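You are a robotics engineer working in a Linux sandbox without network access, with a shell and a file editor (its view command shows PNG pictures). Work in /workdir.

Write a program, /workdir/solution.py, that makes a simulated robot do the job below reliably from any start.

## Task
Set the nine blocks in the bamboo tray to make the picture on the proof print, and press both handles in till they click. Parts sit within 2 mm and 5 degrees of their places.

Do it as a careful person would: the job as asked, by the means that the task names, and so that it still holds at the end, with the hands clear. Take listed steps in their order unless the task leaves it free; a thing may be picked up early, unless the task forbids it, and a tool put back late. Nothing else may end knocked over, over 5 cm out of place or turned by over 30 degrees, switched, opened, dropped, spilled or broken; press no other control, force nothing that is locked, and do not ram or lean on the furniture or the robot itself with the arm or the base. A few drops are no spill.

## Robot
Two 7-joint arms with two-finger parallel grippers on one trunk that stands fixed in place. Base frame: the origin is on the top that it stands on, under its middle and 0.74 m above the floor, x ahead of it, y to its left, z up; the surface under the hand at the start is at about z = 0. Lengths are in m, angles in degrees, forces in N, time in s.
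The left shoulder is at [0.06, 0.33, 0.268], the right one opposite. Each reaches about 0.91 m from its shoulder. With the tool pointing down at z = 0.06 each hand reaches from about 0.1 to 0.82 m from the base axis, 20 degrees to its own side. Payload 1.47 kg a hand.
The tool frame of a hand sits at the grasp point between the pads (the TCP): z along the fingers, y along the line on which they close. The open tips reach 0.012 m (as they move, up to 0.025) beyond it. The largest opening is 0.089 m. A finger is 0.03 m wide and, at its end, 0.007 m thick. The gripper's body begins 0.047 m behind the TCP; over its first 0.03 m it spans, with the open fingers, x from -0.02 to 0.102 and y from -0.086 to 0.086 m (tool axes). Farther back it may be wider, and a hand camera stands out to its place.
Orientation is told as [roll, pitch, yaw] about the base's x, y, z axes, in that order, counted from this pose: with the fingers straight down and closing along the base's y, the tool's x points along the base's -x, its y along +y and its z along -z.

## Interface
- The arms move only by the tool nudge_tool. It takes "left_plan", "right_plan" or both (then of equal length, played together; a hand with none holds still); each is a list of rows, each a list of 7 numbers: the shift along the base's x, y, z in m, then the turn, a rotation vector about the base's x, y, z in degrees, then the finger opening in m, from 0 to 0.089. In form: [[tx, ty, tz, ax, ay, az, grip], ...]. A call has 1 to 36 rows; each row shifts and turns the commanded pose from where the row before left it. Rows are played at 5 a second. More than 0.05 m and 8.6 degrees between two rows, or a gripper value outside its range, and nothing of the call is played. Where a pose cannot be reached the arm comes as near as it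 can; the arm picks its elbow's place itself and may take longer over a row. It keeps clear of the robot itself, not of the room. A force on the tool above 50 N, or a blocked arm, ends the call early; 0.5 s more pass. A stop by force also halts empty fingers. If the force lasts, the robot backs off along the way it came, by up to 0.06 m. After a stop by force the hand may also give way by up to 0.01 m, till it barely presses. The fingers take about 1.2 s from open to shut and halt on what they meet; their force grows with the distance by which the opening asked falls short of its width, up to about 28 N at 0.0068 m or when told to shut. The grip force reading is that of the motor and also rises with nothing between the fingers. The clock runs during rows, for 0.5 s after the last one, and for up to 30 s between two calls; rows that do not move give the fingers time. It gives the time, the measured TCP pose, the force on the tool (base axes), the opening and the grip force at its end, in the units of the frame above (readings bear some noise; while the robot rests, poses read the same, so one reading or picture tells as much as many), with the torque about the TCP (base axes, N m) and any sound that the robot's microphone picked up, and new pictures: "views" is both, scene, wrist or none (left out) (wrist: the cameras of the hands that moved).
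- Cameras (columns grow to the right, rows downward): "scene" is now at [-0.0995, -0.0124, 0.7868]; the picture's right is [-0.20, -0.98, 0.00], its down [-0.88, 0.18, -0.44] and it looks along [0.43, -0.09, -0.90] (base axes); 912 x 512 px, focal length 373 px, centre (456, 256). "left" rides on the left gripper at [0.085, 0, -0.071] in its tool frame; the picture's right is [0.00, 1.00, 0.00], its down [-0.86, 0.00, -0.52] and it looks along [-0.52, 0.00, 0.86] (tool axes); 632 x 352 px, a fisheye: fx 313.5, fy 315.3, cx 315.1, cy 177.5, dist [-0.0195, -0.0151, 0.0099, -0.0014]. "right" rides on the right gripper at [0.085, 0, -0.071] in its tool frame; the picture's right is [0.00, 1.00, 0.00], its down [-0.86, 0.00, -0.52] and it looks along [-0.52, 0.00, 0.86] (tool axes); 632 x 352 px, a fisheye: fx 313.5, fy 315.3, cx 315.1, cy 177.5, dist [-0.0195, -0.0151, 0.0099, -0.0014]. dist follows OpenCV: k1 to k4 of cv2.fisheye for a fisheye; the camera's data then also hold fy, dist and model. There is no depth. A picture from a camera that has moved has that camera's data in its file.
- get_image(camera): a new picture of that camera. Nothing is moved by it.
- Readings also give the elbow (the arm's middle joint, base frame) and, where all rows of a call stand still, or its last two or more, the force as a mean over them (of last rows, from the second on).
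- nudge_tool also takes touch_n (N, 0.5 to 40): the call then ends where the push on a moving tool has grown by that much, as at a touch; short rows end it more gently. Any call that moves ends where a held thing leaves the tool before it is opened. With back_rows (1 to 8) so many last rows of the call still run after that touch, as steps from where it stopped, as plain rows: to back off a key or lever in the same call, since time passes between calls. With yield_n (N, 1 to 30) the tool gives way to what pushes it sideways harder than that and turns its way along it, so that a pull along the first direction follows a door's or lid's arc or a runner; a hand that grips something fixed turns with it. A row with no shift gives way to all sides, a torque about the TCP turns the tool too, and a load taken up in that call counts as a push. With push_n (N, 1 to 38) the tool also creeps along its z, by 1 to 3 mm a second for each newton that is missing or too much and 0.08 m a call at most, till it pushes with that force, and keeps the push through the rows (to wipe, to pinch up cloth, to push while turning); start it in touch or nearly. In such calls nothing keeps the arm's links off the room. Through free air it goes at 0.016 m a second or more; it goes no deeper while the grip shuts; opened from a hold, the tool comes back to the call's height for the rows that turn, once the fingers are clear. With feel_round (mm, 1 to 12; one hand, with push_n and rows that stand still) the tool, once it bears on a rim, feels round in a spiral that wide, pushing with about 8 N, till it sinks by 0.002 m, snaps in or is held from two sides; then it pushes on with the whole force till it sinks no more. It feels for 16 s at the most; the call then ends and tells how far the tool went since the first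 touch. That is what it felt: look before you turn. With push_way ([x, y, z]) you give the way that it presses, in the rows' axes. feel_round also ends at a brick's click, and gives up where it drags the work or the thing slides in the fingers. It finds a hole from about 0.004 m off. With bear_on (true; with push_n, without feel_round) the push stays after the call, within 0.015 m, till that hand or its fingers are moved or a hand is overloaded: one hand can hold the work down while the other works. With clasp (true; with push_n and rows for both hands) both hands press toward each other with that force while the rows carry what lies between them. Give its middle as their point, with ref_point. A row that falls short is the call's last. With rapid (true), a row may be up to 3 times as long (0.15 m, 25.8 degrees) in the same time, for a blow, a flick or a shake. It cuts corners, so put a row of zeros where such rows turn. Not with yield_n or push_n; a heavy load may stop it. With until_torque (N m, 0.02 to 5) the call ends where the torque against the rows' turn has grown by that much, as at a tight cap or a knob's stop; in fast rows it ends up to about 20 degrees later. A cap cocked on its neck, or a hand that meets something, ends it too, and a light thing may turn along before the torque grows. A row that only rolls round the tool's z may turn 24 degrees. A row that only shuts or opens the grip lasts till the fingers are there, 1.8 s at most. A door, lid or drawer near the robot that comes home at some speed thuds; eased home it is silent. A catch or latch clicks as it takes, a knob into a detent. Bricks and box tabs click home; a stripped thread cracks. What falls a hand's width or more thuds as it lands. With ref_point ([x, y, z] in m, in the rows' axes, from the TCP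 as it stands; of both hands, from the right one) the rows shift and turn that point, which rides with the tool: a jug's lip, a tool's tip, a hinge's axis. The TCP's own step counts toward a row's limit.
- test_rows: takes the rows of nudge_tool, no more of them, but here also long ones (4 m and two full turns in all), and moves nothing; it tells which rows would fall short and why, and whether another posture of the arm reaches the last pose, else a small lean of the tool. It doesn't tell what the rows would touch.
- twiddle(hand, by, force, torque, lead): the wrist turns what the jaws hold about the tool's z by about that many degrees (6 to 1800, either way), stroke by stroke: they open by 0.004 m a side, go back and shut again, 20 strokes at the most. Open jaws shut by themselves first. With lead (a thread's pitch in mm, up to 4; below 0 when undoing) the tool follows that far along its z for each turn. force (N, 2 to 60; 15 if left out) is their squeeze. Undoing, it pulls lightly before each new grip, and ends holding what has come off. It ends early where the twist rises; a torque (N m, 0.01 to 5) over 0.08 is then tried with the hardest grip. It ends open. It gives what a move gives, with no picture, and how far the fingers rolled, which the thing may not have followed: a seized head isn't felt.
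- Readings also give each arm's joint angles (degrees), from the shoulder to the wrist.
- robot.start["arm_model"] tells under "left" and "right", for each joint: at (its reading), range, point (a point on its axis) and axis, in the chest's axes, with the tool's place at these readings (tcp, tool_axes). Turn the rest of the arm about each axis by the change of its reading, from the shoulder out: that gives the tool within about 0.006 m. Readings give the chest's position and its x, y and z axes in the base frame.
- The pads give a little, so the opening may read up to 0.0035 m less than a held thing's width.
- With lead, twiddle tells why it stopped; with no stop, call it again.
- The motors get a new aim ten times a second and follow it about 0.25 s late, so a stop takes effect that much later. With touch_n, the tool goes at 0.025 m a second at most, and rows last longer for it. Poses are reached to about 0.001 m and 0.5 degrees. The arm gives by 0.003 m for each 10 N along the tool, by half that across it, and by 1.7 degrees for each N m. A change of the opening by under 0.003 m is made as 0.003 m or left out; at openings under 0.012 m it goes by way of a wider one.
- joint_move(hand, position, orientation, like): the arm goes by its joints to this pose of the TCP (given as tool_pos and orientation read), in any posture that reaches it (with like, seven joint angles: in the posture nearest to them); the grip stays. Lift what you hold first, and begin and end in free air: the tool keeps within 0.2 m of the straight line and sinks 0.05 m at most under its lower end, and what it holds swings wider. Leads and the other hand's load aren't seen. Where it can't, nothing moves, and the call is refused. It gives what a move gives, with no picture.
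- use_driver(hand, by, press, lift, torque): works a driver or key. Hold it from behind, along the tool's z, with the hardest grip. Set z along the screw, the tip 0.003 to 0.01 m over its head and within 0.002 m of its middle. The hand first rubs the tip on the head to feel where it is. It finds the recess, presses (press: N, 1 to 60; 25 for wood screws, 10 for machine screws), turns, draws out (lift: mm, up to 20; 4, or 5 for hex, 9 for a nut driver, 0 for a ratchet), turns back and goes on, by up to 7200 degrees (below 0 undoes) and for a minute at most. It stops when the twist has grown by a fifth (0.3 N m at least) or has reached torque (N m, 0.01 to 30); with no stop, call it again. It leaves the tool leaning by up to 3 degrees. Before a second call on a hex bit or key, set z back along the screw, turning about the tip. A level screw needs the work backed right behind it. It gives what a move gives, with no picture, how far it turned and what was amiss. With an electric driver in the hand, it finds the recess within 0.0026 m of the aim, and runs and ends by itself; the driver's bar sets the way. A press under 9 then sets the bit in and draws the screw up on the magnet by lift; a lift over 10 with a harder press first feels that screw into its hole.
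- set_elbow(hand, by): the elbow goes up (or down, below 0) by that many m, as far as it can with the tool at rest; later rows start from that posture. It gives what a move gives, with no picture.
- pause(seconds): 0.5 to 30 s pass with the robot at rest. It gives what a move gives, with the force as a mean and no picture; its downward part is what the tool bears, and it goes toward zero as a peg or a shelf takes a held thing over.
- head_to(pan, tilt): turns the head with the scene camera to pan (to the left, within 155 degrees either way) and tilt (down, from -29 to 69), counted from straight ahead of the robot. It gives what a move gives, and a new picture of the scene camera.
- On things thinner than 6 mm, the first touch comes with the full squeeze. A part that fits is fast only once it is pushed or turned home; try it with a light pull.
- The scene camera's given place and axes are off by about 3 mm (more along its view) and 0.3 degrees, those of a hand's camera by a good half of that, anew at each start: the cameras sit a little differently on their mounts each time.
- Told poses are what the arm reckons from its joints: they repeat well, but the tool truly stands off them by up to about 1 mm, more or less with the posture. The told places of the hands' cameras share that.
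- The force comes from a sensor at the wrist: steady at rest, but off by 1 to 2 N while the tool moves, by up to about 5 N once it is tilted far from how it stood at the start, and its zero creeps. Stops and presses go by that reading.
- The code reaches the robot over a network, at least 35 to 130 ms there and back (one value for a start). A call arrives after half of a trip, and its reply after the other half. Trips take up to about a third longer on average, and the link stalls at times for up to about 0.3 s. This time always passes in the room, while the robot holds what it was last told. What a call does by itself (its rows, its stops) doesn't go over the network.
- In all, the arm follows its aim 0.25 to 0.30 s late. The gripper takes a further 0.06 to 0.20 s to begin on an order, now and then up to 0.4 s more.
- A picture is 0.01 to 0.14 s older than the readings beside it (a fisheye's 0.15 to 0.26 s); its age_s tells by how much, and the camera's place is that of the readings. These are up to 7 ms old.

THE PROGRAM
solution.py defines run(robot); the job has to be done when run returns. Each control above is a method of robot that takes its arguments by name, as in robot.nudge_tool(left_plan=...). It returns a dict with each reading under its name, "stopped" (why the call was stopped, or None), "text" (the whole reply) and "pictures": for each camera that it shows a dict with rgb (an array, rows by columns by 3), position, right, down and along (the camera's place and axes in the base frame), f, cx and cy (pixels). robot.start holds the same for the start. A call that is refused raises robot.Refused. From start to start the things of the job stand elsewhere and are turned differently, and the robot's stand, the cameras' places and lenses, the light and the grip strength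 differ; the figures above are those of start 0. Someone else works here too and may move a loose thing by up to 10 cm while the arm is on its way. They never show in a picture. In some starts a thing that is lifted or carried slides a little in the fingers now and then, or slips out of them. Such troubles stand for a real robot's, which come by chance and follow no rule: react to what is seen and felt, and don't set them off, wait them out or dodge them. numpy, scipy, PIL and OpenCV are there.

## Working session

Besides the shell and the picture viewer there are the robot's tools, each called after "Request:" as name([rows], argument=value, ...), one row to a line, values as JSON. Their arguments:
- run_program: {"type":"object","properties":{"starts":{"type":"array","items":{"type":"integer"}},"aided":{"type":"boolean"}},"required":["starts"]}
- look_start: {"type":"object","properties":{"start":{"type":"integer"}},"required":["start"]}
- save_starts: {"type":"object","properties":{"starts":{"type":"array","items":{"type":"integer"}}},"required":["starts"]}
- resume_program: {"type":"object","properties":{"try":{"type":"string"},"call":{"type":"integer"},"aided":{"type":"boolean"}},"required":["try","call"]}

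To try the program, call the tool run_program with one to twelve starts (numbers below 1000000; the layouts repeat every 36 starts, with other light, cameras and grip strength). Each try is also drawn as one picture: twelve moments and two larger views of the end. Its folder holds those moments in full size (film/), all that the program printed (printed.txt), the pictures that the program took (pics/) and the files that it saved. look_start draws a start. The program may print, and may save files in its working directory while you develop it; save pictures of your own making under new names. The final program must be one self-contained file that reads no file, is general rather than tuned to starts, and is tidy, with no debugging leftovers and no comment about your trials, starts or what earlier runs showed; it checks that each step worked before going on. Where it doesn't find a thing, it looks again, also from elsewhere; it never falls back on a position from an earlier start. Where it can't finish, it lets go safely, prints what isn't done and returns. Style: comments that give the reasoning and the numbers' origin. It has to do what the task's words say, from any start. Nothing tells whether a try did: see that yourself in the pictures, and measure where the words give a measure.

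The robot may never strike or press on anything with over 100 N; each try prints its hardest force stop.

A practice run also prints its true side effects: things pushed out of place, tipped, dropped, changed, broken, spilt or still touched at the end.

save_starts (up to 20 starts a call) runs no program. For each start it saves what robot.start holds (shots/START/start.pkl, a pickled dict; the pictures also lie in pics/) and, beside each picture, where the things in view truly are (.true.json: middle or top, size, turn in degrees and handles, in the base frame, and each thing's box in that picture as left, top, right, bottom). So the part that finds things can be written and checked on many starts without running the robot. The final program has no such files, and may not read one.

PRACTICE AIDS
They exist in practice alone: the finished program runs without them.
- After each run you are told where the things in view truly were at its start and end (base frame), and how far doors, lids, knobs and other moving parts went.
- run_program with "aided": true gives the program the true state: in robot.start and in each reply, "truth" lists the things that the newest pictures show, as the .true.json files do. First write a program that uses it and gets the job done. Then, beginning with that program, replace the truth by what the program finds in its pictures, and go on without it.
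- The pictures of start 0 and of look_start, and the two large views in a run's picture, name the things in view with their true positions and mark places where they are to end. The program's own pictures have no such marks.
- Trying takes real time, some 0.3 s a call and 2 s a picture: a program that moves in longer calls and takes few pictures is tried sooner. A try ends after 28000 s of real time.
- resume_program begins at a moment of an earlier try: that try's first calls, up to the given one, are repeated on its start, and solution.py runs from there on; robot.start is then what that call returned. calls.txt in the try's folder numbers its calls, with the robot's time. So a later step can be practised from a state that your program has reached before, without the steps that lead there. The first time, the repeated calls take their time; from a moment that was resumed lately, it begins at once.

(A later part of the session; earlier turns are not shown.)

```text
  File "solution.py", line 2111, in do
    self.set_all(self.blocks)
    ~~~~~~~~~~~~^^^^^^^^^^^^^
  File "solution.py", line 2080, in set_all
    self.place(part)
    ~~~~~~~~~~^^^^^^
  File "solution.py", line 2009, in place
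    seat = self.seat(arm)
  File "solution.py", line 1940, in seat
    self.touch_down(arm, T, .007)
    ~~~~~~~~~~~~~~~^^^^^^^^^^^^^^
  File "solution.py", line 2207, in g
    if after: after(self, r, *a)
              ~~~~~^^^^^^^^^^^^^
  File "solution.py", line 2213, in <lambda>
    wrap('touch_down', after=lambda s, r, a, T, b: log('  touch z %.4f' % a.tool[2, 3], 'off', dd(T, a.tool), 'F', a.force, S['last']['stopped'] is not None))
                                                                                                                            ~^^^^^^^^
KeyError: 'last'

start 42: the program crashed; ended at 130 s after 66 calls; force stops 0; side effects: pic green is still touched; picture: runs/026_start42/film.png
truly, at the start (base frame, m): bamboo tray middle [0.315, -0.2, 0.019], turned -90.0 degrees; blue picture block middle [0.186, -0.407, 0.017], turned -177.0 degrees; white picture block middle [0.202, 0.105, 0.017], turned 0.0 degrees; yellow picture block middle [0.554, 0.065, 0.006], turned 112.0 degrees; green picture block middle [0.109, -0.582, 0.006], turned 144.0 degrees; red picture block middle [0.461, -0.022, 0.006], turned -179.0 degrees; orange picture block middle [0.349, 0.076, 0.017], turned -50.0 degrees; teal picture block middle [0.407, -0.523, 0.017], turned -72.0 degrees; purple picture block middle [0.28, 0.096, 0.017], turned -88.0 degrees; pink picture block middle [0.271, 0.171, 0.012], turned -5.0 degrees; tray handle middle [0.21, -0.491, 0.018], turned -26.0 degrees; tray handle middle [0.332, -0.594, 0.014], turned -136.0 degrees; proof print middle [0.606, -0.163, 0.133], turned -93.0 degrees; picture work board middle [0.31, -0.2, 0.011], turned -90.0 degrees
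truly, at the end (base frame, m): bamboo tray middle [0.315, -0.2, 0.019], turned -90.0 degrees; blue picture block middle [0.186, -0.407, 0.017], turned -177.0 degrees; white picture block middle [0.202, 0.105, 0.017], turned 0.0 degrees; yellow picture block middle [0.554, 0.065, 0.006], turned 112.0 degrees; green picture block middle [0.316, -0.138, 0.033], turned -90.0 degrees; red picture block middle [0.461, -0.022, 0.006], turned -179.0 degrees; orange picture block middle [0.349, 0.076, 0.017], turned -50.0 degrees; teal picture block middle [0.407, -0.523, 0.017], turned -72.0 degrees; purple picture block middle [0.28, 0.096, 0.017], turned -88.0 degrees; pink picture block middle [0.271, 0.171, 0.012], turned -5.0 degrees; picture work board middle [0.31, -0.2, 0.011], turned -90.0 degrees; proof print middle [0.606, -0.163, 0.133], turned -93.0 degrees; white printed t-shirt middle [0.236, 0.466, 0.024], its own corners (two of the hem, then the upper outer ends) [[0.229, 0.495, 0.001], [0.217, 0.473, 0.001], [0.259, 0.416, 0.001], [0.156, 0.482, 0.007]], the middle of its top edge [0.297, 0.466, 0.01], 23% lying open
Traceback (most recent call last):
  File "solution.py", line 2234, in run
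    _run2(robot)
    ~~~~~^^^^^^^
  File "solution.py", line 2124, in run
    job.do()
    ~~~~~~^^
  File "solution.py", line 2111, in do
    self.set_all(self.blocks)
    ~~~~~~~~~~~~^^^^^^^^^^^^^
  File "solution.py", line 2080, in set_all
    self.place(part)
    ~~~~~~~~~~^^^^^^
  File "solution.py", line 2009, in place
    seat = self.seat(arm)
  File "solution.py", line 1940, in seat
    self.touch_down(arm, T, .007)
    ~~~~~~~~~~~~~~~^^^^^^^^^^^^^^
  File "solution.py", line 2207, in g
    if after: after(self, r, *a)
              ~~~~~^^^^^^^^^^^^^
  File "solution.py", line 2213, in <lambda>
    wrap('touch_down', after=lambda s, r, a, T, b: log('  touch z %.4f' % a.tool[2, 3], 'off', dd(T, a.tool), 'F', a.force, S['last']['stopped'] is not None))
                                                                                                                            ~^^^^^^^^
KeyError: 'last'

start 43: the program crashed; ended at 92 s after 51 calls; force stops 0; side effects: pic blue is still touched; picture: runs/026_start43/film.png
truly, at the start (base frame, m): bamboo tray middle [0.326, -0.027, 0.019], turned -90.0 degrees; blue picture block middle [0.332, -0.391, 0.013], turned 171.0 degrees; white picture block middle [0.255, 0.321, 0.017], turned -48.0 degrees; yellow picture block middle [0.43, 0.199, 0.017], turned -119.0 degrees; green picture block middle [0.188, -0.294, 0.015], turned 15.0 degrees; red picture block middle [0.353, 0.313, 0.017], turned 145.0 degrees; orange picture block middle [0.216, 0.232, 0.017], turned 76.0 degrees; teal picture block middle [0.434, -0.195, 0.017], turned -162.0 degrees; purple picture block middle [0.088, 0.147, 0.006], turned -13.0 degrees; pink picture block middle [0.334, 0.198, 0.017],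 turned 144.0 degrees; tray handle middle [0.147, -0.162, 0.007], turned 4.0 degrees; tray handle middle [0.403, -0.299, 0.018], turned -177.0 degrees; proof print middle [0.59, 0.017, 0.133], turned -87.0 degrees; picture work board middle [0.321, -0.027, 0.011], turned -90.0 degrees
truly, at the end (base frame, m): bamboo tray middle [0.326, -0.027, 0.019], turned -90.0 degrees; blue picture block middle [0.387, 0.036, 0.034], turned -90.0 degrees; white picture block middle [0.255, 0.321, 0.017], turned -48.0 degrees; yellow picture block middle [0.43, 0.199, 0.017], turned -119.0 degrees; green picture block middle [0.188, -0.294, 0.015], turned 15.0 degrees; red picture block middle [0.353, 0.313, 0.017], turned 145.0 degrees; orange picture block middle [0.216, 0.232, 0.017], turned 76.0 degrees; teal picture block middle [0.434, -0.195, 0.017], turned -162.0 degrees; purple picture block middle [0.088, 0.147, 0.006], turned -13.0 degrees; pink picture block middle [0.334, 0.198, 0.017], turned 144.0 degrees; tray handle middle [0.147, -0.162, 0.007], turned 4.0 degrees; tray handle middle [0.403, -0.299, 0.018], turned -177.0 degrees; picture work board middle [0.321, -0.027, 0.011], turned -90.0 degrees; proof print middle [0.59, 0.017, 0.133], turned -87.0 degrees
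Traceback (most recent call last):
  File "solution.py", line 2234, in run
    _run2(robot)
    ~~~~~^^^^^^^
  File "solution.py", line 2124, in run
    job.do()
    ~~~~~~^^
  File "solution.py", line 2111, in do
    self.set_all(self.blocks)
    ~~~~~~~~~~~~^^^^^^^^^^^^^
  File "solution.py", line 2080, in set_all
    self.place(part)
    ~~~~~~~~~~^^^^^^
  File "solution.py", line 2009, in place
    seat = self.seat(arm)
  File "solution.py", line 1940, in seat
    self.touch_down(arm, T, .007)
    ~~~~~~~~~~~~~~~^^^^^^^^^^^^^^
  File "solution.py", line 2207, in g
    if after: after(self, r, *a)
              ~~~~~^^^^^^^^^^^^^
  File "solution.py", line 2213, in <lambda>
    wrap('touch_down', after=lambda s, r, a, T, b: log('  touch z %.4f' % a.tool[2, 3], 'off', dd(T, a.tool), 'F', a.force, S['last']['stopped'] is not None))
                                                                                                                            ~^^^^^^^^
KeyError: 'last'

start 45: the program crashed; ended at 112 s after 60 calls; force stops 0; side effects: pic teal is still touched; picture: runs/026_start45/film.png
truly, at the start (base frame, m): bamboo tray middle [0.309, -0.076, 0.018], turned -2.0 degrees; blue picture block middle [0.132, -0.12, 0.016], turned -34.0 degrees; white picture block middle [0.191, 0.285, 0.017], turned 80.0 degrees; yellow picture block middle [0.409, 0.088, 0.012], turned -107.0 degrees; green picture block middle [0.117, -0.232, 0.012], turned 103.0 degrees; red picture block middle [0.23, 0.131, 0.017], turned 104.0 degrees; orange picture block middle [0.46, 0.237, 0.006], turned -152.0 degrees; teal picture block middle [0.403, -0.257, 0.012], turned -7.0 degrees; purple picture block middle [0.023, 0.112, 0.006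], turned -46.0 degrees; pink picture block middle [0.269, 0.293, 0.017], turned 109.0 degrees; tray handle middle [0.172, -0.363, 0.018], turned 171.0 degrees; tray handle middle [0.351, -0.388, 0.018], turned -152.0 degrees; proof print middle [0.559, -0.079, 0.133], turned -91.0 degrees; picture work board middle [0.26, -0.048, 0.011], turned -90.0 degrees
truly, at the end (base frame, m): bamboo tray middle [0.309, -0.076, 0.018], turned -2.0 degrees; blue picture block middle [0.131, -0.12, 0.016], turned -34.0 degrees; white picture block middle [0.191, 0.285, 0.017], turned 80.0 degrees; yellow picture block middle [0.409, 0.088, 0.012], turned -107.0 degrees; green picture block middle [0.117, -0.232, 0.012], turned 103.0 degrees; red picture block middle [0.23, 0.131, 0.017], turned 104.0 degrees; orange picture block middle [0.46, 0.237, 0.006], turned -152.0 degrees; teal picture block middle [0.251, -0.132, 0.034], turned -1.0 degrees; purple picture block middle [0.023, 0.112, 0.006], turned -46.0 degrees; pink picture block middle [0.269, 0.293, 0.017], turned 109.0 degrees; tray handle middle [0.172, -0.363, 0.018], turned 172.0 degrees; tray handle middle [0.351, -0.388, 0.018], turned -152.0 degrees; picture work board middle [0.26, -0.048, 0.011], turned -90.0 degrees; proof print middle [0.559, -0.079, 0.133], turned -91.0 degrees
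Traceback (most recent call last):
  File "solution.py", line 2234, in run
    _run2(robot)
    ~~~~~^^^^^^^
  File "solution.py", line 2124, in run
    job.do()
    ~~~~~~^^
  File "solution.py", line 2111, in do
    self.set_all(self.blocks)
    ~~~~~~~~~~~~^^^^^^^^^^^^^
  File "solution.py", line 2080, in set_all
    self.place(part)
    ~~~~~~~~~~^^^^^^
  File "solution.py", line 2009, in place
    seat = self.seat(arm)
  File "solution.py", line 1940, in seat
    self.touch_down(arm, T, .007)
    ~~~~~~~~~~~~~~~^^^^^^^^^^^^^^
  File "solution.py", line 2207, in g
    if after: after(self, r, *a)
              ~~~~~^^^^^^^^^^^^^
  File "solution.py", line 2213, in <lambda>
    wrap('touch_down', after=lambda s, r, a, T, b: log('  touch z %.4f' % a.tool[2, 3], 'off', dd(T, a.tool), 'F', a.force, S['last']['stopped'] is not None))
                                                                                                                            ~^^^^^^^^
KeyError: 'last'

start 56: the program crashed; ended at 131 s after 64 calls; force stops 0; side effects: pic blue is still touched; picture: runs/026_start56/film.png
truly, at the start (base frame, m): bamboo tray middle [0.33, -0.092, 0.019], turned -92.0 degrees; blue picture block middle [0.208, -0.414, 0.017], turned 147.0 degrees; white picture block middle [0.139, 0.132, 0.006], turned -158.0 degrees; yellow picture block middle [0.454, 0.278, 0.006], turned 89.0 degrees; green picture block middle [0.307, -0.294, 0.017], turned 103.0 degrees; red picture block middle [0.486, 0.112, 0.011], turned -112.0 degrees; orange picture block middle [0.125, 0.043, 0.006], turned -50.0 degrees; teal picture block middle [0.416, -0.345, 0.017], turned -45.0 degrees; purple picture block middle [0.163, 0.218, 0.006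], turned -126.0 degrees; pink picture block middle [0.385, 0.085, 0.017], turned 7.0 degrees; tray handle middle [0.453, -0.238, 0.016], turned 0.0 degrees; tray handle middle [0.153, -0.176, 0.013], turned -148.0 degrees; proof print middle [0.61, -0.12, 0.133], turned -96.0 degrees; picture work board middle [0.325, -0.092, 0.011], turned -92.0 degrees
truly, at the end (base frame, m): bamboo tray middle [0.33, -0.092, 0.019], turned -92.0 degrees; blue picture block middle [0.395, -0.035, 0.033], turned -92.0 degrees; white picture block middle [0.139, 0.132, 0.006], turned -158.0 degrees; yellow picture block middle [0.454, 0.278, 0.006], turned 89.0 degrees; green picture block middle [0.307, -0.294, 0.017], turned 103.0 degrees; red picture block middle [0.486, 0.112, 0.011], turned -112.0 degrees; orange picture block middle [0.125, 0.043, 0.006], turned -50.0 degrees; teal picture block middle [0.416, -0.345, 0.017], turned -45.0 degrees; purple picture block middle [0.163, 0.218, 0.006], turned -126.0 degrees; pink picture block middle [0.385, 0.085, 0.017], turned 7.0 degrees; tray handle middle [0.453, -0.238, 0.016], turned 0.0 degrees; tray handle middle [0.153, -0.176, 0.013], turned -148.0 degrees; picture work board middle [0.325, -0.092, 0.011], turned -92.0 degrees; proof print middle [0.61, -0.12, 0.133], turned -96.0 degrees; white printed t-shirt middle [0.236, 0.566, 0.024], its own corners (two of the hem, then the upper outer ends) [[0.229, 0.595, 0.001], [0.217, 0.573, 0.001], [0.259, 0.516, 0.001], [0.155, 0.582, 0.007]], the middle of its top edge [0.297, 0.566, 0.01], 23% lying open
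Traceback (most recent call last):
  File "solution.py", line 2234, in run
    _run2(robot)
    ~~~~~^^^^^^^
  File "solution.py", line 2124, in run
    job.do()
    ~~~~~~^^
  File "solution.py", line 2111, in do
    self.set_all(self.blocks)
    ~~~~~~~~~~~~^^^^^^^^^^^^^
  File "solution.py", line 2080, in set_all
    self.place(part)
    ~~~~~~~~~~^^^^^^
  File "solution.py", line 2009, in place
    seat = self.seat(arm)
  File "solution.py", line 1940, in seat
    self.touch_down(arm, T, .007)
    ~~~~~~~~~~~~~~~^^^^^^^^^^^^^^
  File "solution.py", line 2207, in g
    if after: after(self, r, *a)
              ~~~~~^^^^^^^^^^^^^
  File "solution.py", line 2213, in <lambda>
    wrap('touch_down', after=lambda s, r, a, T, b: log('  touch z %.4f' % a.tool[2, 3], 'off', dd(T, a.tool), 'F', a.force, S['last']['stopped'] is not None))
                                                                                                                            ~^^^^^^^^
KeyError: 'last'

start 57: the program crashed; ended at 230 s after 132 calls; force stops 0; side effects: pic teal is still touched; picture: runs/026_start57/film.png
truly, at the start (base frame, m): bamboo tray middle [0.345, 0.131, 0.019], turned -87.0 degrees; blue picture block middle [0.131, -0.028, 0.006], turned 111.0 degrees; white picture block middle [0.025, 0.159, 0.006], turned 22.0 degrees; yellow picture block middle [0.182, 0.407, 0.013], turned 64.0 degrees; green picture block middle [0.241, -0.059, 0.017], turned 150.0 degrees; red picture block middle [0.312, 0.497, 0.013], turned 62.0 degrees; orange picture block middle [0.48, 0.39, 0.012], turned -47.0 degrees; teal picture block middle [0.326, -0.241, 0.012], turned -162.0 degrees; purple picture block middle [0.408, 0.458, 0.017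], turned -81.0 degrees; pink picture block middle [0.303, 0.332, 0.017], turned -164.0 degrees; tray handle middle [0.367, -0.084, 0.018], turned -84.0 degrees; tray handle middle [0.425, -0.266, 0.007], turned 133.0 degrees; picture work board middle [0.34, 0.131, 0.011], turned -87.0 degrees; proof print middle [0.619, 0.101, 0.133], turned -88.0 degrees
truly, at the end (base frame, m): bamboo tray middle [0.345, 0.131, 0.019], turned -87.0 degrees; blue picture block middle [0.131, -0.028, 0.006], turned 111.0 degrees; white picture block middle [0.025, 0.159, 0.006], turned 22.0 degrees; yellow picture block middle [0.182, 0.407, 0.013], turned 64.0 degrees; green picture block middle [0.241, -0.059, 0.017], turned 150.0 degrees; red picture block middle [0.312, 0.497, 0.013], turned 62.0 degrees; orange picture block middle [0.48, 0.39, 0.012], turned -47.0 degrees; teal picture block middle [0.282, 0.19, 0.034], turned -87.0 degrees; purple picture block middle [0.408, 0.458, 0.017], turned -81.0 degrees; pink picture block middle [0.303, 0.332, 0.017], turned -164.0 degrees; tray handle middle [0.367, -0.084, 0.018], turned -85.0 degrees; tray handle middle [0.425, -0.266, 0.007], turned 133.0 degrees; picture work board middle [0.34, 0.131, 0.011], turned -87.0 degrees; proof print middle [0.619, 0.101, 0.133], turned -88.0 degrees
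Traceback (most recent call last):
  File "solution.py", line 2234, in run
    _run2(robot)
    ~~~~~^^^^^^^
  File "solution.py", line 2124, in run
    job.do()
    ~~~~~~^^
  File "solution.py", line 2111, in do
    self.set_all(self.blocks)
    ~~~~~~~~~~~~^^^^^^^^^^^^^
  File "solution.py", line 2080, in set_all
    self.place(part)
    ~~~~~~~~~~^^^^^^
  File "solution.py", line 2009, in place
    seat = self.seat(arm)
  File "solution.py", line 1940, in seat
    self.touch_down(arm, T, .007)
    ~~~~~~~~~~~~~~~^^^^^^^^^^^^^^
  File "solution.py", line 2207, in g
    if after: after(self, r, *a)
              ~~~~~^^^^^^^^^^^^^
  File "solution.py", line 2213, in <lambda>
    wrap('touch_down', after=lambda s, r, a, T, b: log('  touch z %.4f' % a.tool[2, 3], 'off', dd(T, a.tool), 'F', a.force, S['last']['stopped'] is not None))
                                                                                                                            ~^^^^^^^^
KeyError: 'last'
```

```bash
cd /workdir && cat mk.sh && cat exp0.py && echo ------- && cat exp11.py && wc -l src/*.py dev.py
```

```text
python3 build.py solution.py src/p1_geometry.py src/p2_vision.py src/p3_motion.py src/p4_scene.py src/p5_task.py dev.py $1 && python3 -c "import ast;ast.parse(open('solution.py').read())"
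_run = run
TIME_LIMIT = 2200
def run(robot):
    t0 = time.time(); _run(Spy(robot))
    c = collections.Counter(re.sub(r'block in row \d, column \d', 'block', re.sub(r'handle \d', 'handle', t)).replace('the ', '')[:30] for t in S.get('tr', []))
    log('END views', S['k'], 'real %.0f' % (time.time() - t0), dict(c))
-------
_run2 = run
def run(robot):
    global HANDLE_GRASPS
    if int(abs(robot.start['left_joint angles'][0]) * 10) % 2:
        HANDLE_GRASPS = sorted((g._replace(cost=g.cost - 500) if abs(g.at[1, 3]) > .035 else g for g in HANDLE_GRASPS), key=lambda g: g.cost)
        log('POST FIRST', sum(abs(g.at[1, 3]) > .035 for g in HANDLE_GRASPS))
    _run2(robot)
   317 src/p1_geometry.py
   659 src/p2_vision.py
   242 src/p3_motion.py
   316 src/p4_scene.py
   589 src/p5_task.py
    93 dev.py
  2216 total
```

```bash
cd /workdir && cat src/p5_task.py
```

```text
# ------------------------------------------------------------------------------------------
# The job
# ------------------------------------------------------------------------------------------
# at is the tool in the part's frame as the fingers close, held once the part has turned to fit them.
Grasp = collections.namedtuple('Grasp', 'cost at opening held')
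Plan = collections.namedtuple('Plan', 'cost arm grasp')
USUAL_EFFORT = 150           # about what any move to a grasp costs
PASSING, DETOUR = 200, 1000  # the costs of a handover, and of laying a part down in between
TRIES = 8                    # for each part
TIME_LIMIT = 5400            # s; the job takes about 900
NO_POSTURES = np.zeros((0, 7)), np.zeros(0)
LEANS = (0, 12, -12, 24, -24)
# For a handover the two hands, each 30 mm wide, share the bar with 4 mm between them. The one
# that takes a lying handle has a finger between the posts, which are 66 mm apart.
GIVING, TAKING = .015, .019
POST_COST = 200
WHOLE_BAR = .0075            # how far the tips go past the bar's middle in a grasp from its top


def pinch(frame, along, depth, lean, width):
    """The tool for a grasp from the frame's +z side, closing along its y. The tips go past the
    origin by depth, along counts toward the hand's camera, and a leaning tip is raised by as
    much as its corner dips."""
    return (frame @ pose((-along, 0, .0105 * np.sin(np.radians(abs(lean))) - depth))
            @ turn(Y, lean) @ pose(tip_reach(width) * Z, DOWN))


def bar_pinch(roll, yaw, along, depth, lean=0):
    """Across a handle's bar: from its top (roll 0), from a side or from the pegs' end."""
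    return pinch(pose(BAR_AT) @ turn(Y, roll) @ turn(Z, yaw), along, depth, lean, Handle.width)


def block_pinch(frame, along=0, lean=0):
    """The tips are 5 mm over its foot, so that they stay 1 mm over the tray when it is seated."""
    return pinch(frame, along, .001, lean, Block.width)


def block_grasps():
    """Upright, wide open and in the middle where there is room."""
    for yaw, lean, along, opening in itertools.product(range(0, 360, 90), LEANS, (0, .008, -.008), (.060, .053)):
        at = block_pinch(turn(Z, yaw), along, lean)
        yield Grasp(8 * abs(lean) + 5000 * abs(along) + 40 * (opening < .058), at, opening, at)


def handle_grasps():
    """A standing handle is taken round its whole bar. At one that lies the tips stay some 2.5 mm
    over the ground, or higher where the hand has to come in rolled about the bar."""
    standing = [(0, along, lean, WHOLE_BAR, 0) for along in (TAKING, 0) for lean in LEANS]
    lying = [(roll, along, lean, depth, askew) for roll in (90, -90, 180)
             for along, lean in [(GIVING, 0), (-GIVING, 0)] + [(0, lean) for lean in LEANS]
             for depth, askew in [(.0043, 0), *itertools.product((.0043, .0015), (13, -13))]]
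    for (roll, along, lean, depth, askew), yaw, opening in itertools.product(standing + lying, (90, -90), (.030, .021)):
        cost = 8 * (abs(lean) + abs(askew)) + 5000 * (TAKING - abs(along)) + 40 * (opening < .025) + 100 * (depth < .004)
        at, held = (bar_pinch(angle, yaw, along, depth, lean) for angle in (roll + askew, roll))
        yield Grasp(cost, at, opening, held)
    # Where its bar lies against something, it is taken by a post, 4 mm clear of the bar.
    for y, roll, yaw, opening in itertools.product((-HOLE_Y, HOLE_Y), (90, -90), (0, 180), (.030, .021)):
        at = pinch(pose((0, y, -.010)) @ turn(Y, roll) @ turn(Z, yaw), 0, .0043, 0, Handle.width)
        yield Grasp(POST_COST + 40 * (opening < .025), at, opening, at)


BLOCK_GRASPS, HANDLE_GRASPS = (sorted(grasps, key=lambda grasp: grasp.cost) for grasps in (block_grasps(), handle_grasps()))


def taking_grasp(part, in_hand):
    """Where the other hand can take a part from its top that is held from elsewhere, or None."""
    held = inv(in_hand)
    if isinstance(part, Back) and held[2, 2] < 0:
        return block_pinch(squared(held[:3, :3]) @ turn(Z, 90))
    if isinstance(part, Handle) and held[2, 2] > -.5 and abs(held[1, 2]) < .2 and abs(held[1, 3]) > GIVING / 2:
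        return bar_pinch(0, 90 * np.sign(held[1, 3]), TAKING + max(GIVING - abs(held[1, 3]), 0), WHOLE_BAR)
    return None


class Job(Scene):
    # -- planning -------------------------------------------------------------------------
    def over(self, T, hand, back):
        """The pose from which the hand comes down on T, against the way back."""
        balls = moved_balls(T, hand)
        return shifted(T, back * max(CRUISE - (balls[:, 2] - balls[:, 3]).min(), 0) / back[2])

    def clearance(self, T, hand, back, solids):
        """The least gap round the hand on its last 7 cm to T; at the very end it may touch down."""
        poses = np.array([shifted(T, back * way) for way in (.0015, .005, .01, .02, .035, .05, .07)])
        return solids.gap(moved_balls(poses, hand)).min()

    def access(self, arm, T, hand, back, *touched, gap=FINGER_GAP, alone=True):
        """The postures from which the arm can come down on T, and what each would cost. If it
        works alone, the other arm will be parked by then."""
        if tilt(-T[:3, 2]) < 55:
            room = self.room(arm, alone)
            near = self.clearance(T, hand, back, TABLE + self.parts(*touched))
            wide = self.clearance(T, hand, back, Solids(room.boxes[1:], np.vstack([room.balls, arm.column_balls()])))
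            if near > gap and wide > .006:
                above = self.over(T, hand, back)
                q, cost = arm.approach([above, T], room, hand)
                return q, (cost + 1e5 * max(.004 - near, 0) + 1e4 * max(.025 - wide, 0)
                           + self.shun(arm, T) + self.shun(arm, above))
        return NO_POSTURES

    def grasp_access(self, arm, part, grasp, gap=FINGER_GAP):
        T, hand = part.pose @ grasp.at, arm.hand_balls(grasp.opening)
        # The tips reach 2.5 mm farther as they close, and must not brush over another part then.
        if self.parts(part, self.tray, self.board).gap(moved_balls(T @ pose(.0025 * Z), hand[hand[:, 2] > hand[:, 2].max() - .003])) < gap:
            return NO_POSTURES
        return self.access(arm, T, hand, -T[:3, 2], part, gap=gap)

    def seat_access(self, arm, part, in_hand, seat):
        hand = np.vstack([arm.hand_balls(part.release), moved_balls(in_hand, part.outline)])
        return self.access(arm, self.tray.pose @ seat @ inv(in_hand), hand, Z, part, self.tray, self.board)

    def onward_costs(self, arm, part, in_hand, q):
        """What it will cost to seat the part once it is held like that, from each of the postures."""
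        taken, costs = taking_grasp(part, in_hand), [np.full(len(q), DETOUR)]
        for seat in part.seats:
            if taken is None:
                ends, cost = self.seat_access(arm, part, in_hand, seat)
                costs.append((np.maximum(ways(q, ends, True) - USUAL_EFFORT, 0) + cost).min(1, initial=np.inf))
            else:
                cost = self.seat_access(self.other(arm), part, inv(taken), seat)[1]
                costs.append(np.full(len(q), PASSING + cost.min(initial=np.inf)))
        return np.min(costs, 0)

    def plan(self, part):
        """The best arm and grasp. One that can't seat the part comes last: it only serves to
        lay the part down where there is more room."""
        best = Plan(np.inf, None, None)
        for grasp in HANDLE_GRASPS if part in self.handles else BLOCK_GRASPS:
            for arm in self.arms:
                least = grasp.cost + self.using(arm, part.pose[:3, 3]) + (0 if part.seats else DETOUR)
                if least + USUAL_EFFORT < best.cost:
                    q, cost = self.grasp_access(arm, part, grasp)
                    cost = least + np.maximum(cost + ways(arm.q, q, False)[0], USUAL_EFFORT)
                    if cost.min(initial=np.inf) < best.cost:
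                        cost += self.onward_costs(arm, part, inv(grasp.held), q) if part.seats else 0
                        best = min(best, Plan(cost.min(), arm, grasp), key=lambda plan: plan.cost)
        return best

    # -- touching a part ------------------------------------------------------------------
    def finger_plan(self, part, arms, alone=True):
        """The best way to set the shut fingers on the middle of its top: cost, arm and tool pose."""
        top = apply(part.pose, part.heart) + (BLOCK[2] if part not in self.handles else BAR[0]) * Z
        along = unit(part.pose[:3, 1] * (1, 1, 0))
        frame, options = pose(top, np.c_[np.cross(along, Z), along, Z]), []
        for arm, yaw, lean in itertools.product(arms, range(0, 360, 90), (0, 25, -25)):
            T = pinch(frame @ turn(Z, yaw), 0, 0, lean, 0)
            cost = arm.effort(*self.access(arm, T, arm.hand_balls(0), Z, part, alone=alone))
            options.append((cost + self.using(arm, top) + 20 * abs(lean), arm, T))
        return min(options, key=lambda option: option[0])

    def finger_on(self, part, arms, alone=True):
        """Set the shut fingers on it, lightly. Returns the arm, and how much too early it touched."""
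        cost, arm, T = self.finger_plan(part, arms, alone)
        if cost == np.inf:
            raise Trouble(f'no finger can get at the {part.name}')
        if alone:
            self.park(self.other(arm))
        self.go(arm, self.over(T, arm.hand_balls(0), Z), T)
        self.grip(arm, 0)
        for height, step, force in ((.009, .015, 6), (-.006, .001, 3)):
            if self.line(arm, shifted(T, height * Z), step, touch_n=force)['stopped']:
                return arm, arm.tool[2, 3] - T[2, 3]
        self.setbacks.append((arm, T))
        raise Trouble(f'the finger did not meet the {part.name}')

    def drag_free(self, part):
        """Where no grasp fits, a finger tip draws the part to the nearest place where one does."""
        start, others, options = part.pose, self.parts(part) + MAST, []
        outline = moved_balls(start, part.outline) + (0, 0, .005, 0)     # it may scrape over low edges
        for far, angle in lattice((.003, .02, .045), range(0, 360, 45)):
            way = apply(turn(Z, angle), far * X)
            if min(others.gap(outline + np.r_[share * way, 0]) for share in (.5, 1)) > min(others.gap(outline), 0) - .001:
                part.pose = shifted(start, way)
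                options.append((self.plan(part).cost + 2000 * far, way))
        part.pose = start
        cost, way = min(options, key=lambda option: option[0], default=(np.inf, None))
        if cost == np.inf:
            raise Trouble(f'there is no room to take the {part.name}')
        arm, _ = self.finger_on(part, self.arms)
        self.line(arm, shifted(arm.aim, -.0015 * Z))         # some 3 N, for the friction
        self.line(arm, shifted(arm.aim, way), .003, touch_n=12)
        part.pose = shifted(start, way)
        self.rise(arm)

    # -- taking a part --------------------------------------------------------------------
    def reach_for(self, part):
        """Go over the part, and down once two pictures on the way show it where it was planned."""
        for tries in range(5):
            if not self.find(part):
                raise Trouble(f'the {part.name} is nowhere to be seen')
            _, arm, grasp = self.plan(part)
            if arm is None:
                if tries % 2:        # after a second look
                    self.drag_free(part)
                part.missing, part.blur = True, np.inf
                continue
            T = part.pose @ grasp.at
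            try:
                self.park(self.other(arm))
                self.go(arm, self.over(T, arm.hand_balls(grasp.opening), -T[:3, 2]), T,
                        onward=functools.partial(self.onward_costs, arm, part, inv(grasp.held)))
            except Trouble:
                continue
            self.grip(arm, grasp.opening)
            if self.sees_at(arm, part, grasp):
                self.line(arm, part.pose @ grasp.at @ pose(-.03 * Z), .012)
                if self.sees_at(arm, part, grasp):
                    return arm, grasp
            self.rise(arm)
        raise Trouble(f'the hands could not get at the {part.name}')

    def sees_at(self, arm, part, grasp):
        planned = part.pose @ grasp.at
        if self.snap(arm) is not part.seen_in:
            self.setbacks.append((arm, planned))
            part.missing = True
            return False
        off, turned = apart(part.pose @ grasp.at, planned)
        return off < .02 and turned < 15 and len(self.grasp_access(arm, part, grasp, 0)[0]) > 0

    def close_on(self, arm, part, grasp):
        T = part.pose @ grasp.at
        self.line(arm, T @ pose(-.022 * Z))
        self.steer(arm, T, .003, touch_n=4)
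        if apart(arm.tool, T)[0] > .003:
            self.setbacks.append((arm, T))
            raise Trouble(f'a finger landed on something beside the {part.name}')
        self.squeeze(arm, part)

    def squeeze(self, arm, part):
        """12 mm under its width gives the full grip, and shows at once when it is gone."""
        self.grip(arm, part.width - .012)
        if abs(arm.width - part.width) > .003:
            self.grip(arm, part.release)
            self.setbacks.append((arm, arm.tool))
            raise Trouble(f'the fingers missed the {part.name}')

    def pick(self, part):
        arm, grasp = self.reach_for(part)
        self.close_on(arm, part, grasp)
        arm.load, part.in_hand = part, inv(grasp.held)
        self.line(arm, arm.aim @ pose(-.015 * Z), .005)
        self.rise(arm)
        return arm

    def fit_load(self, arm, *views):
        part = arm.load
        T, support = part.fit_held(part.pose, views, self.screens(part), arm.tool)
        if support < .4:
            raise Trouble(f'the {part.name} is not seen in the fingers')
        part.pose, part.in_hand = T, inv(arm.tool) @ T

    def meeting(self, giver, taken):
        """The giver's pose for a handover: the hands point toward each other, each from its own
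        side, and as steeply down as their two grasps allow."""
        held, best = inv(giver.load.in_hand), (np.inf, None)
        across = unit(held[:3, 2] - taken[:3, 2])
        side = unit(np.cross(across, held[:3, 1]))
        frame = pose(R=[side, across, np.cross(side, across)])
        hands = [(arm, at, arm.hand_balls(), self.room(arm, True)) for arm, at in ((giver, held), (self.other(giver), taken))]
        for x, y, yaw, roll in lattice((.26, .32, .38), (-.1, 0, .1), (-25, 0, 25), range(0, 360, 45)):
            H = flat(x, y, 0, yaw + 90 + 90 * giver.outward) @ turn(Y, roll) @ frame
            H = shifted(H, (CRUISE + .005 - min(self.lowest(arm, H @ at) for arm, at, _, _ in hands)) * Z)
            cost = 3000 * H[2, 3] + 20 * max(tilt(-(H @ at)[:3, 2]) for _, at, _, _ in hands)
            for arm, at, hand, room in hands:
                if cost + USUAL_EFFORT < best[0]:
                    T = H @ at
                    cost += arm.effort(*arm.approach([T @ pose(-.07 * Z), T], room, hand)) + self.shun(arm, T)
< truncated lines 269-286 >
...it_load(giver, self.snap(taker))
        taken = taking_grasp(part, part.in_hand)
        if taken is None:
            raise Trouble(f'the {part.name} has shifted in the fingers')
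        self.close_on(taker, part, Grasp(0, taken, opening, taken))
        giver.unload()
        taker.load, part.in_hand = part, inv(taken)
        self.grip(giver, opening)
        self.park(giver)
        return taker

    # -- setting it down ------------------------------------------------------------------
    def touch_down(self, arm, T, below):
        """Come down on T, in steps that take out the tool's offset, and on till it touches."""
        for height in (.007, .0045, .002):
            self.steer(arm, shifted(T, height * Z), .004, touch_n=6)
        self.steer(arm, shifted(T, -below * Z), .001, touch_n=3)

    def free_place(self, arm):
        """The tool's pose with the load 5 mm over a free part of the board, lying the way up
        that it is nearest to."""
        part, options = arm.load, []
        upright = squared(DOWN @ part.in_hand[:3, :3])
        outline, others = moved_balls(upright, part.outline), self.parts(part, self.board)
        hand = np.vstack([arm.hand_balls(part.release), moved_balls(part.in_hand, part.outline)])
        for x, y, yaw in lattice(np.arange(-.57, -.05, .06), (-.05, 0, .05), range(0, 360, 60)):
            place = self.board.pose @ flat(x, y, BOARD_TOP - HOLDER_TOP - outline[:, 2].min() + .005, yaw)
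            if others.gap(moved_balls(place, outline)) > .025:       # room for the fingers that take it up again
                T = place @ upright @ inv(part.in_hand)
                options.append((arm.effort(*self.access(arm, T, hand, Z, part)) + 1000 * abs(place[1, 3]), T))
        cost, T = min(options, key=lambda option: option[0], default=(np.inf, None))
        if cost == np.inf:
            raise Trouble(f'there is no room to lay the {part.name} down')
        return T

    def set_aside(self, arm):
        """Lay the load down in a free place, or else where the hand is."""
        for _ in range(3):
            with contextlib.suppress(Trouble):
                self.park(self.other(arm))
                T = self.free_place(arm)
                self.go(arm, self.over(T, arm.hand_balls(), Z), T)
                break
        self.line(arm, shifted(arm.aim, -self.lowest(arm) * Z), .003, touch_n=3)
        self.grip(arm, arm.unload().release)

    def view_of_tray(self, arm):
        view = self.snap(arm)
        if view is not self.tray.seen_in:
            raise Trouble('the tray is not where it was')
        return view

    def sight_block(self, arm, height):
        """One picture of both block and tray, so that the camera's own errors drop out. The
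        block's height over the tray tells how far along the line of sight it is."""
        block, view = arm.load, self.view_of_tray(arm)
        self.fit_load(arm, view)
        seen = apply(inv(self.tray.pose) @ block.pose, block.outline[:, :3])[:, 2].min()
        block.pose = pose(view.at_height(block.pose[:3, 3], block.pose[2, 3] + height - seen), block.pose[:3, :3])
        block.in_hand = inv(arm.tool) @ block.pose

    def bring_viewer(self, arm):
        """The hand's own camera looks along the bar; the other hand's is to look across it."""
        handle = arm.load
        points = apply(handle.pose, lattice([0], (-.052, -.04, .04, .052), (-.02, 0, .02)))
        for distance, angles in ((.20, (0, 20, -20)), (.24, (0, 25, -25, 50, -50))):
            ways = [(handle.pose @ turn(Z, side + angle) @ turn(Y, lean))[:3, 2]
                    for side in (0, 180) for angle in angles for lean in (42, 52)]
            if self.aim_camera(points, distance, ways):
                break

    def both_views(self, arm):
        """Each picture is tied to the tray that it shows, so that the two arms' errors drop out."""
        side = self.snap(self.other(arm))
        tray, usable = self.tray.pose, side is self.tray.seen_in and not self.parked(self.other(arm))
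        own = self.view_of_tray(arm)
        return [side.changed(pose=self.tray.pose @ inv(tray) @ side.pose), own] if usable else [own]

    def sight_handle(self, arm):
        views = self.both_views(arm)
        self.fit_load(arm, views[0])
        self.fit_load(arm, *views)

    def drops_in(self, arm, seat):
        """The pegs have 0.25 mm of play, but chamfered ends. Between fingers that are 2.5 mm
        loose on each side the handle can't topple, and finds the holes by its own weight."""
        in_hand, held, handle = arm.load.in_hand, arm.load.pose, arm.unload()
        self.grip(arm, handle.width + .005)
        views, others = self.both_views(arm), self.screens(handle)
        dropped = self.tray.pose @ pose((PEG_LENGTH - LOOSE_DEPTH) * Z) @ seat
        if handle.support_at(dropped, views, others) > .8 * handle.support_at(held, views, others):
            handle.pose = dropped
            return True
        self.squeeze(arm, handle)
        arm.load, handle.in_hand, handle.missing = handle, in_hand, False
        return False

    def seat(self, arm):
        part = arm.load
        costs = [arm.effort(*self.seat_access(arm, part, part.in_hand, seat)) for seat in part.seats]
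        if min(costs) == np.inf:
            raise Trouble(f'the {part.name} cannot be seated from this grasp')
        seat = part.seats[np.argmin(costs)]
        T = self.tray.pose @ seat @ inv(part.in_hand)
        self.go(arm, self.over(T, arm.hand_balls(), Z), T)
        view = self.view_of_tray(arm)
        if isinstance(part, Block):
            self.fit_load(arm, view)
        # It is first set on the rim, on purpose: that tells the tool's height when it is not in.
        on_rim = pose(part.depth * Z) @ seat
        T = self.tray.pose @ on_rim @ inv(part.in_hand) @ pose(.0025 * Y)
        self.line(arm, shifted(T, .012 * Z), .01, touch_n=6)
        self.touch_down(arm, T, .007)
        rim = arm.tool[2, 3]
        if isinstance(part, Handle):
            self.bring_viewer(arm)
        # Should two tries at the sighted place fail, the next ones feel round it.
        for beside in .0007 * np.array([0 * X, 0 * X, X, -X, Y, -Y]):
            if isinstance(part, Block):
                self.sight_block(arm, arm.tool[2, 3] - rim)
            else:
                self.sight_handle(arm)
            self.report(arm, part, difference(part.pose, self.tray.pose @ on_rim), 0)
            T = self.tray.pose @ on_rim @ inv(part.in_hand) @ pose(beside)
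            self.line(arm, shifted(arm.aim, (rim + .005 - arm.tool[2, 3]) * Z))
            self.touch_down(arm, T, part.depth + .003)
            sunk = arm.tool[2, 3] < rim - .6 * part.depth or isinstance(part, Handle) and self.drops_in(arm, seat)
            if sunk:
                break
            if arm.tool[2, 3] > rim + .6 * part.depth:       # it has slid down between the fingers
                rim = arm.tool[2, 3]
        if arm.load:
            arm.unload()
        self.grip(arm, part.release)
        self.line(arm, shifted(arm.aim, .03 * Z), .006)
        if not sunk:
            raise Trouble(f'the {part.name} does not go in')
        return seat

    def report(self, *a):
        pass

    def hold_tray(self, arm, seat):
        """Where a handle juts out over the board's edge, pressing it would tip the tray. A finger
        that just touches a block at the far end prevents that."""
        if abs((inv(self.board.pose) @ self.tray.pose @ seat)[1, 3]) > BOARD[1]:
            far = [self.tiles[row, 0 if seat[0, 3] > 0 else 2] for row in range(3)]
            with contextlib.suppress(Trouble):
                self.finger_on(min(far, key=lambda block: self.finger_plan(block, [arm], False)[0]), [arm], False)

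    def press(self, arm):
        """Press down till something clicks, with 42 N at most, and ease off again. The arm gives
        by 3 to 7 mm for each 10 N, and sideways too. A slanted push jams the pegs, so each step
        of 2 mm also takes back what the tool has strayed and what pushes it aside."""
        clicks, touch, idle, way = self.clicks, arm.tool[:3, 3], arm.force, 0 * Z
        while self.clicks == clicks and (arm.force - idle)[2] < 42 and arm.tool[2, 3] > touch[2] - .006:
            step = (touch - arm.tool[:3, 3] + .00015 * (arm.force - idle)) * (1, 1, 0) - .002 * Z
            way += step
            if self.line(arm, shifted(arm.aim, step))['stopped'] or way[2] < -.04:
                break
        self.line(arm, shifted(arm.aim, .005 * Z - way), .004)
        return self.clicks > clicks

    def press_home(self, arm, handle, seat):
        """Press on the bar's middle with the shut fingers. A light touch first tells by its
        height that the pegs are in their holes."""
        top = self.tray.pose @ seat @ pose(BAR_AT + BAR[2] * Z)
        T = min((pinch(top @ turn(Z, yaw), 0, 0, 0, 0) for yaw in (90, -90)), key=lambda T: apart(T, arm.tool)[1])
        self.line(arm, shifted(T, .02 * Z), opening=0)
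        self.grip(arm, 0)
        self.line(arm, shifted(T, -.005 * Z), .002, touch_n=3)
        if abs(arm.tool[2, 3] - T[2, 3]) > .004:
            raise Trouble(f'the {handle.name} is not in its holes')
        self.hold_tray(self.other(arm), seat)
        if not self.press(arm):
            raise Trouble(f'the {handle.name} does not click')

    def place(self, part):
        arm = self.pick(part)
        if taking_grasp(part, part.in_hand) is not None:
            arm = self.hand_over(arm)
        seat = self.seat(arm)
        if isinstance(part, Handle):
            self.press_home(arm, part, seat)
        self.note_seat(part, seat)
        if isinstance(part, Block):
            self.confirm([part], self.snap(arm))
        self.rise(arm)

    def confirm(self, blocks, view=None):
        """A block is to be done again if none of four views shows it in its pocket, the right
        way round; glare can spoil any one of them."""
        for _ in range(4):
            if blocks and self.find(self.tray):
                view = view or self.look_at(np.vstack([apply(block.pose, block.outline[::9, :3]) for block in blocks]), .27)
                if view and view is self.tray.seen_in:
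                    blocks = [block for block in blocks if not block.shows_at(block.pose, view, self.screens(block))]
                view = None
        for block in blocks:
            self.note_seat(block, None)

    def turn_over(self):
        """Which block it is, and how it is turned, shows once it lies face up."""
        try:
            self.set_aside(self.hand_over(self.pick(self.back)))
            self.back.missing = True
        finally:
            for block in self.blocks:
                if block.missing and self.back.pose is not None:
                    block.pose = pose(self.back.pose[:3, 3])

    def note_seat(self, part, seat):
        part.seat, part.missing = seat, seat is None
        part.pose = part.pose if seat is None else self.tray.pose @ seat
        self.tray.fill([thing for thing in self.things if thing.seat is not None])

    # -- the whole job --------------------------------------------------------------------
    def free_hands(self):
        for arm in sorted(self.arms, key=lambda arm: arm.load is not None):
            with contextlib.suppress(Slip):
                if arm.load:
                    self.set_aside(arm)
            if arm.width > arm.opening + .003:
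                self.grip(arm, min(arm.width + .006, OPEN))
            self.rise(arm)

    def next_part(self, todo, failures):
        """From right to left, so that the arms change over once; awkward parts wait for more room."""
        if not self.back.missing and failures[self.back] < TRIES:
            return self.back
        ready = sorted((part for part in todo if not part.missing), key=lambda part: (failures[part], part.pose[1, 3]))
        cost = functools.cache(lambda part: self.plan(part).cost)
        return next((part for part in ready if cost(part) < 550), None) or min(
            ready, key=lambda part: min(cost(part), 3 * DETOUR) + DETOUR * failures[part], default=todo[0])

    def set_all(self, parts):
        failures, sought = collections.Counter(), set()
        while todo := [part for part in parts if part.seat is None and failures[part] < TRIES]:
            if self.time > TIME_LIMIT:
                return
            # What is missing may lie in the way of the rest, so it is looked for first.
            sought |= {part for part in todo if part not in sought and not self.find(part)}
            if not (self.find(self.tray) or self.find(self.tray)):
                raise Trouble('the tray is nowhere to be seen')
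            part = self.next_part(todo, failures)
            try:
                if part is self.back:
                    sought.clear()
                    failures[part] += 1
                    self.turn_over()
                else:
                    failures[part] += 4 if part.missing else 1
                    self.place(part)
            except (Trouble, Slip):
                self.free_hands()

    def inspect(self):
        """Look at the blocks, then feel for any that stands proud: on a rim its top is at least
        2.5 mm higher, where the finger tips touch it."""
        self.confirm([block for block in self.blocks if block.seat is not None])
        if self.left_over(self.blocks):
            return
        # One hand feels them all, as the two arms' errors differ.
        arm = min(self.arms, key=lambda arm: sum(min(self.finger_plan(block, [arm])[0], DETOUR) for block in self.blocks))
        proud = {}
        for block in self.blocks:
            with contextlib.suppress(Trouble):
                proud[block] = self.finger_on(block, [arm])[1]
        self.rise(arm)
        self.report(None, None, None, proud)
        for block in proud:
            if proud[block] > np.median(list(proud.values())) + .0017:
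                self.note_seat(block, None)

    def left_over(self, parts):
        return [part.name for part in parts if part.seat is None]

    def do(self):
        self.read_print()
        self.survey()
        if not self.find(self.board):
            raise Trouble('the board is nowhere to be seen')
        for _ in range(3):
            self.set_all(self.blocks)
            self.inspect()
            if not self.left_over(self.blocks):
                self.set_all(self.handles)
                self.inspect()
                if not self.left_over(self.blocks + self.handles):
                    return
        raise Trouble('not in place: ' + ', '.join(self.left_over(self.blocks + self.handles)))


def run(robot):
    job = Job(robot)
    try:
        job.do()
        print('Done: the nine blocks make the picture, and both handles have clicked home.')
    except Trouble as trouble:
        print(f'Not done: {trouble}.')
    with contextlib.suppress(Trouble):
        job.free_hands()
        for arm in job.arms:
            job.park(arm)
```

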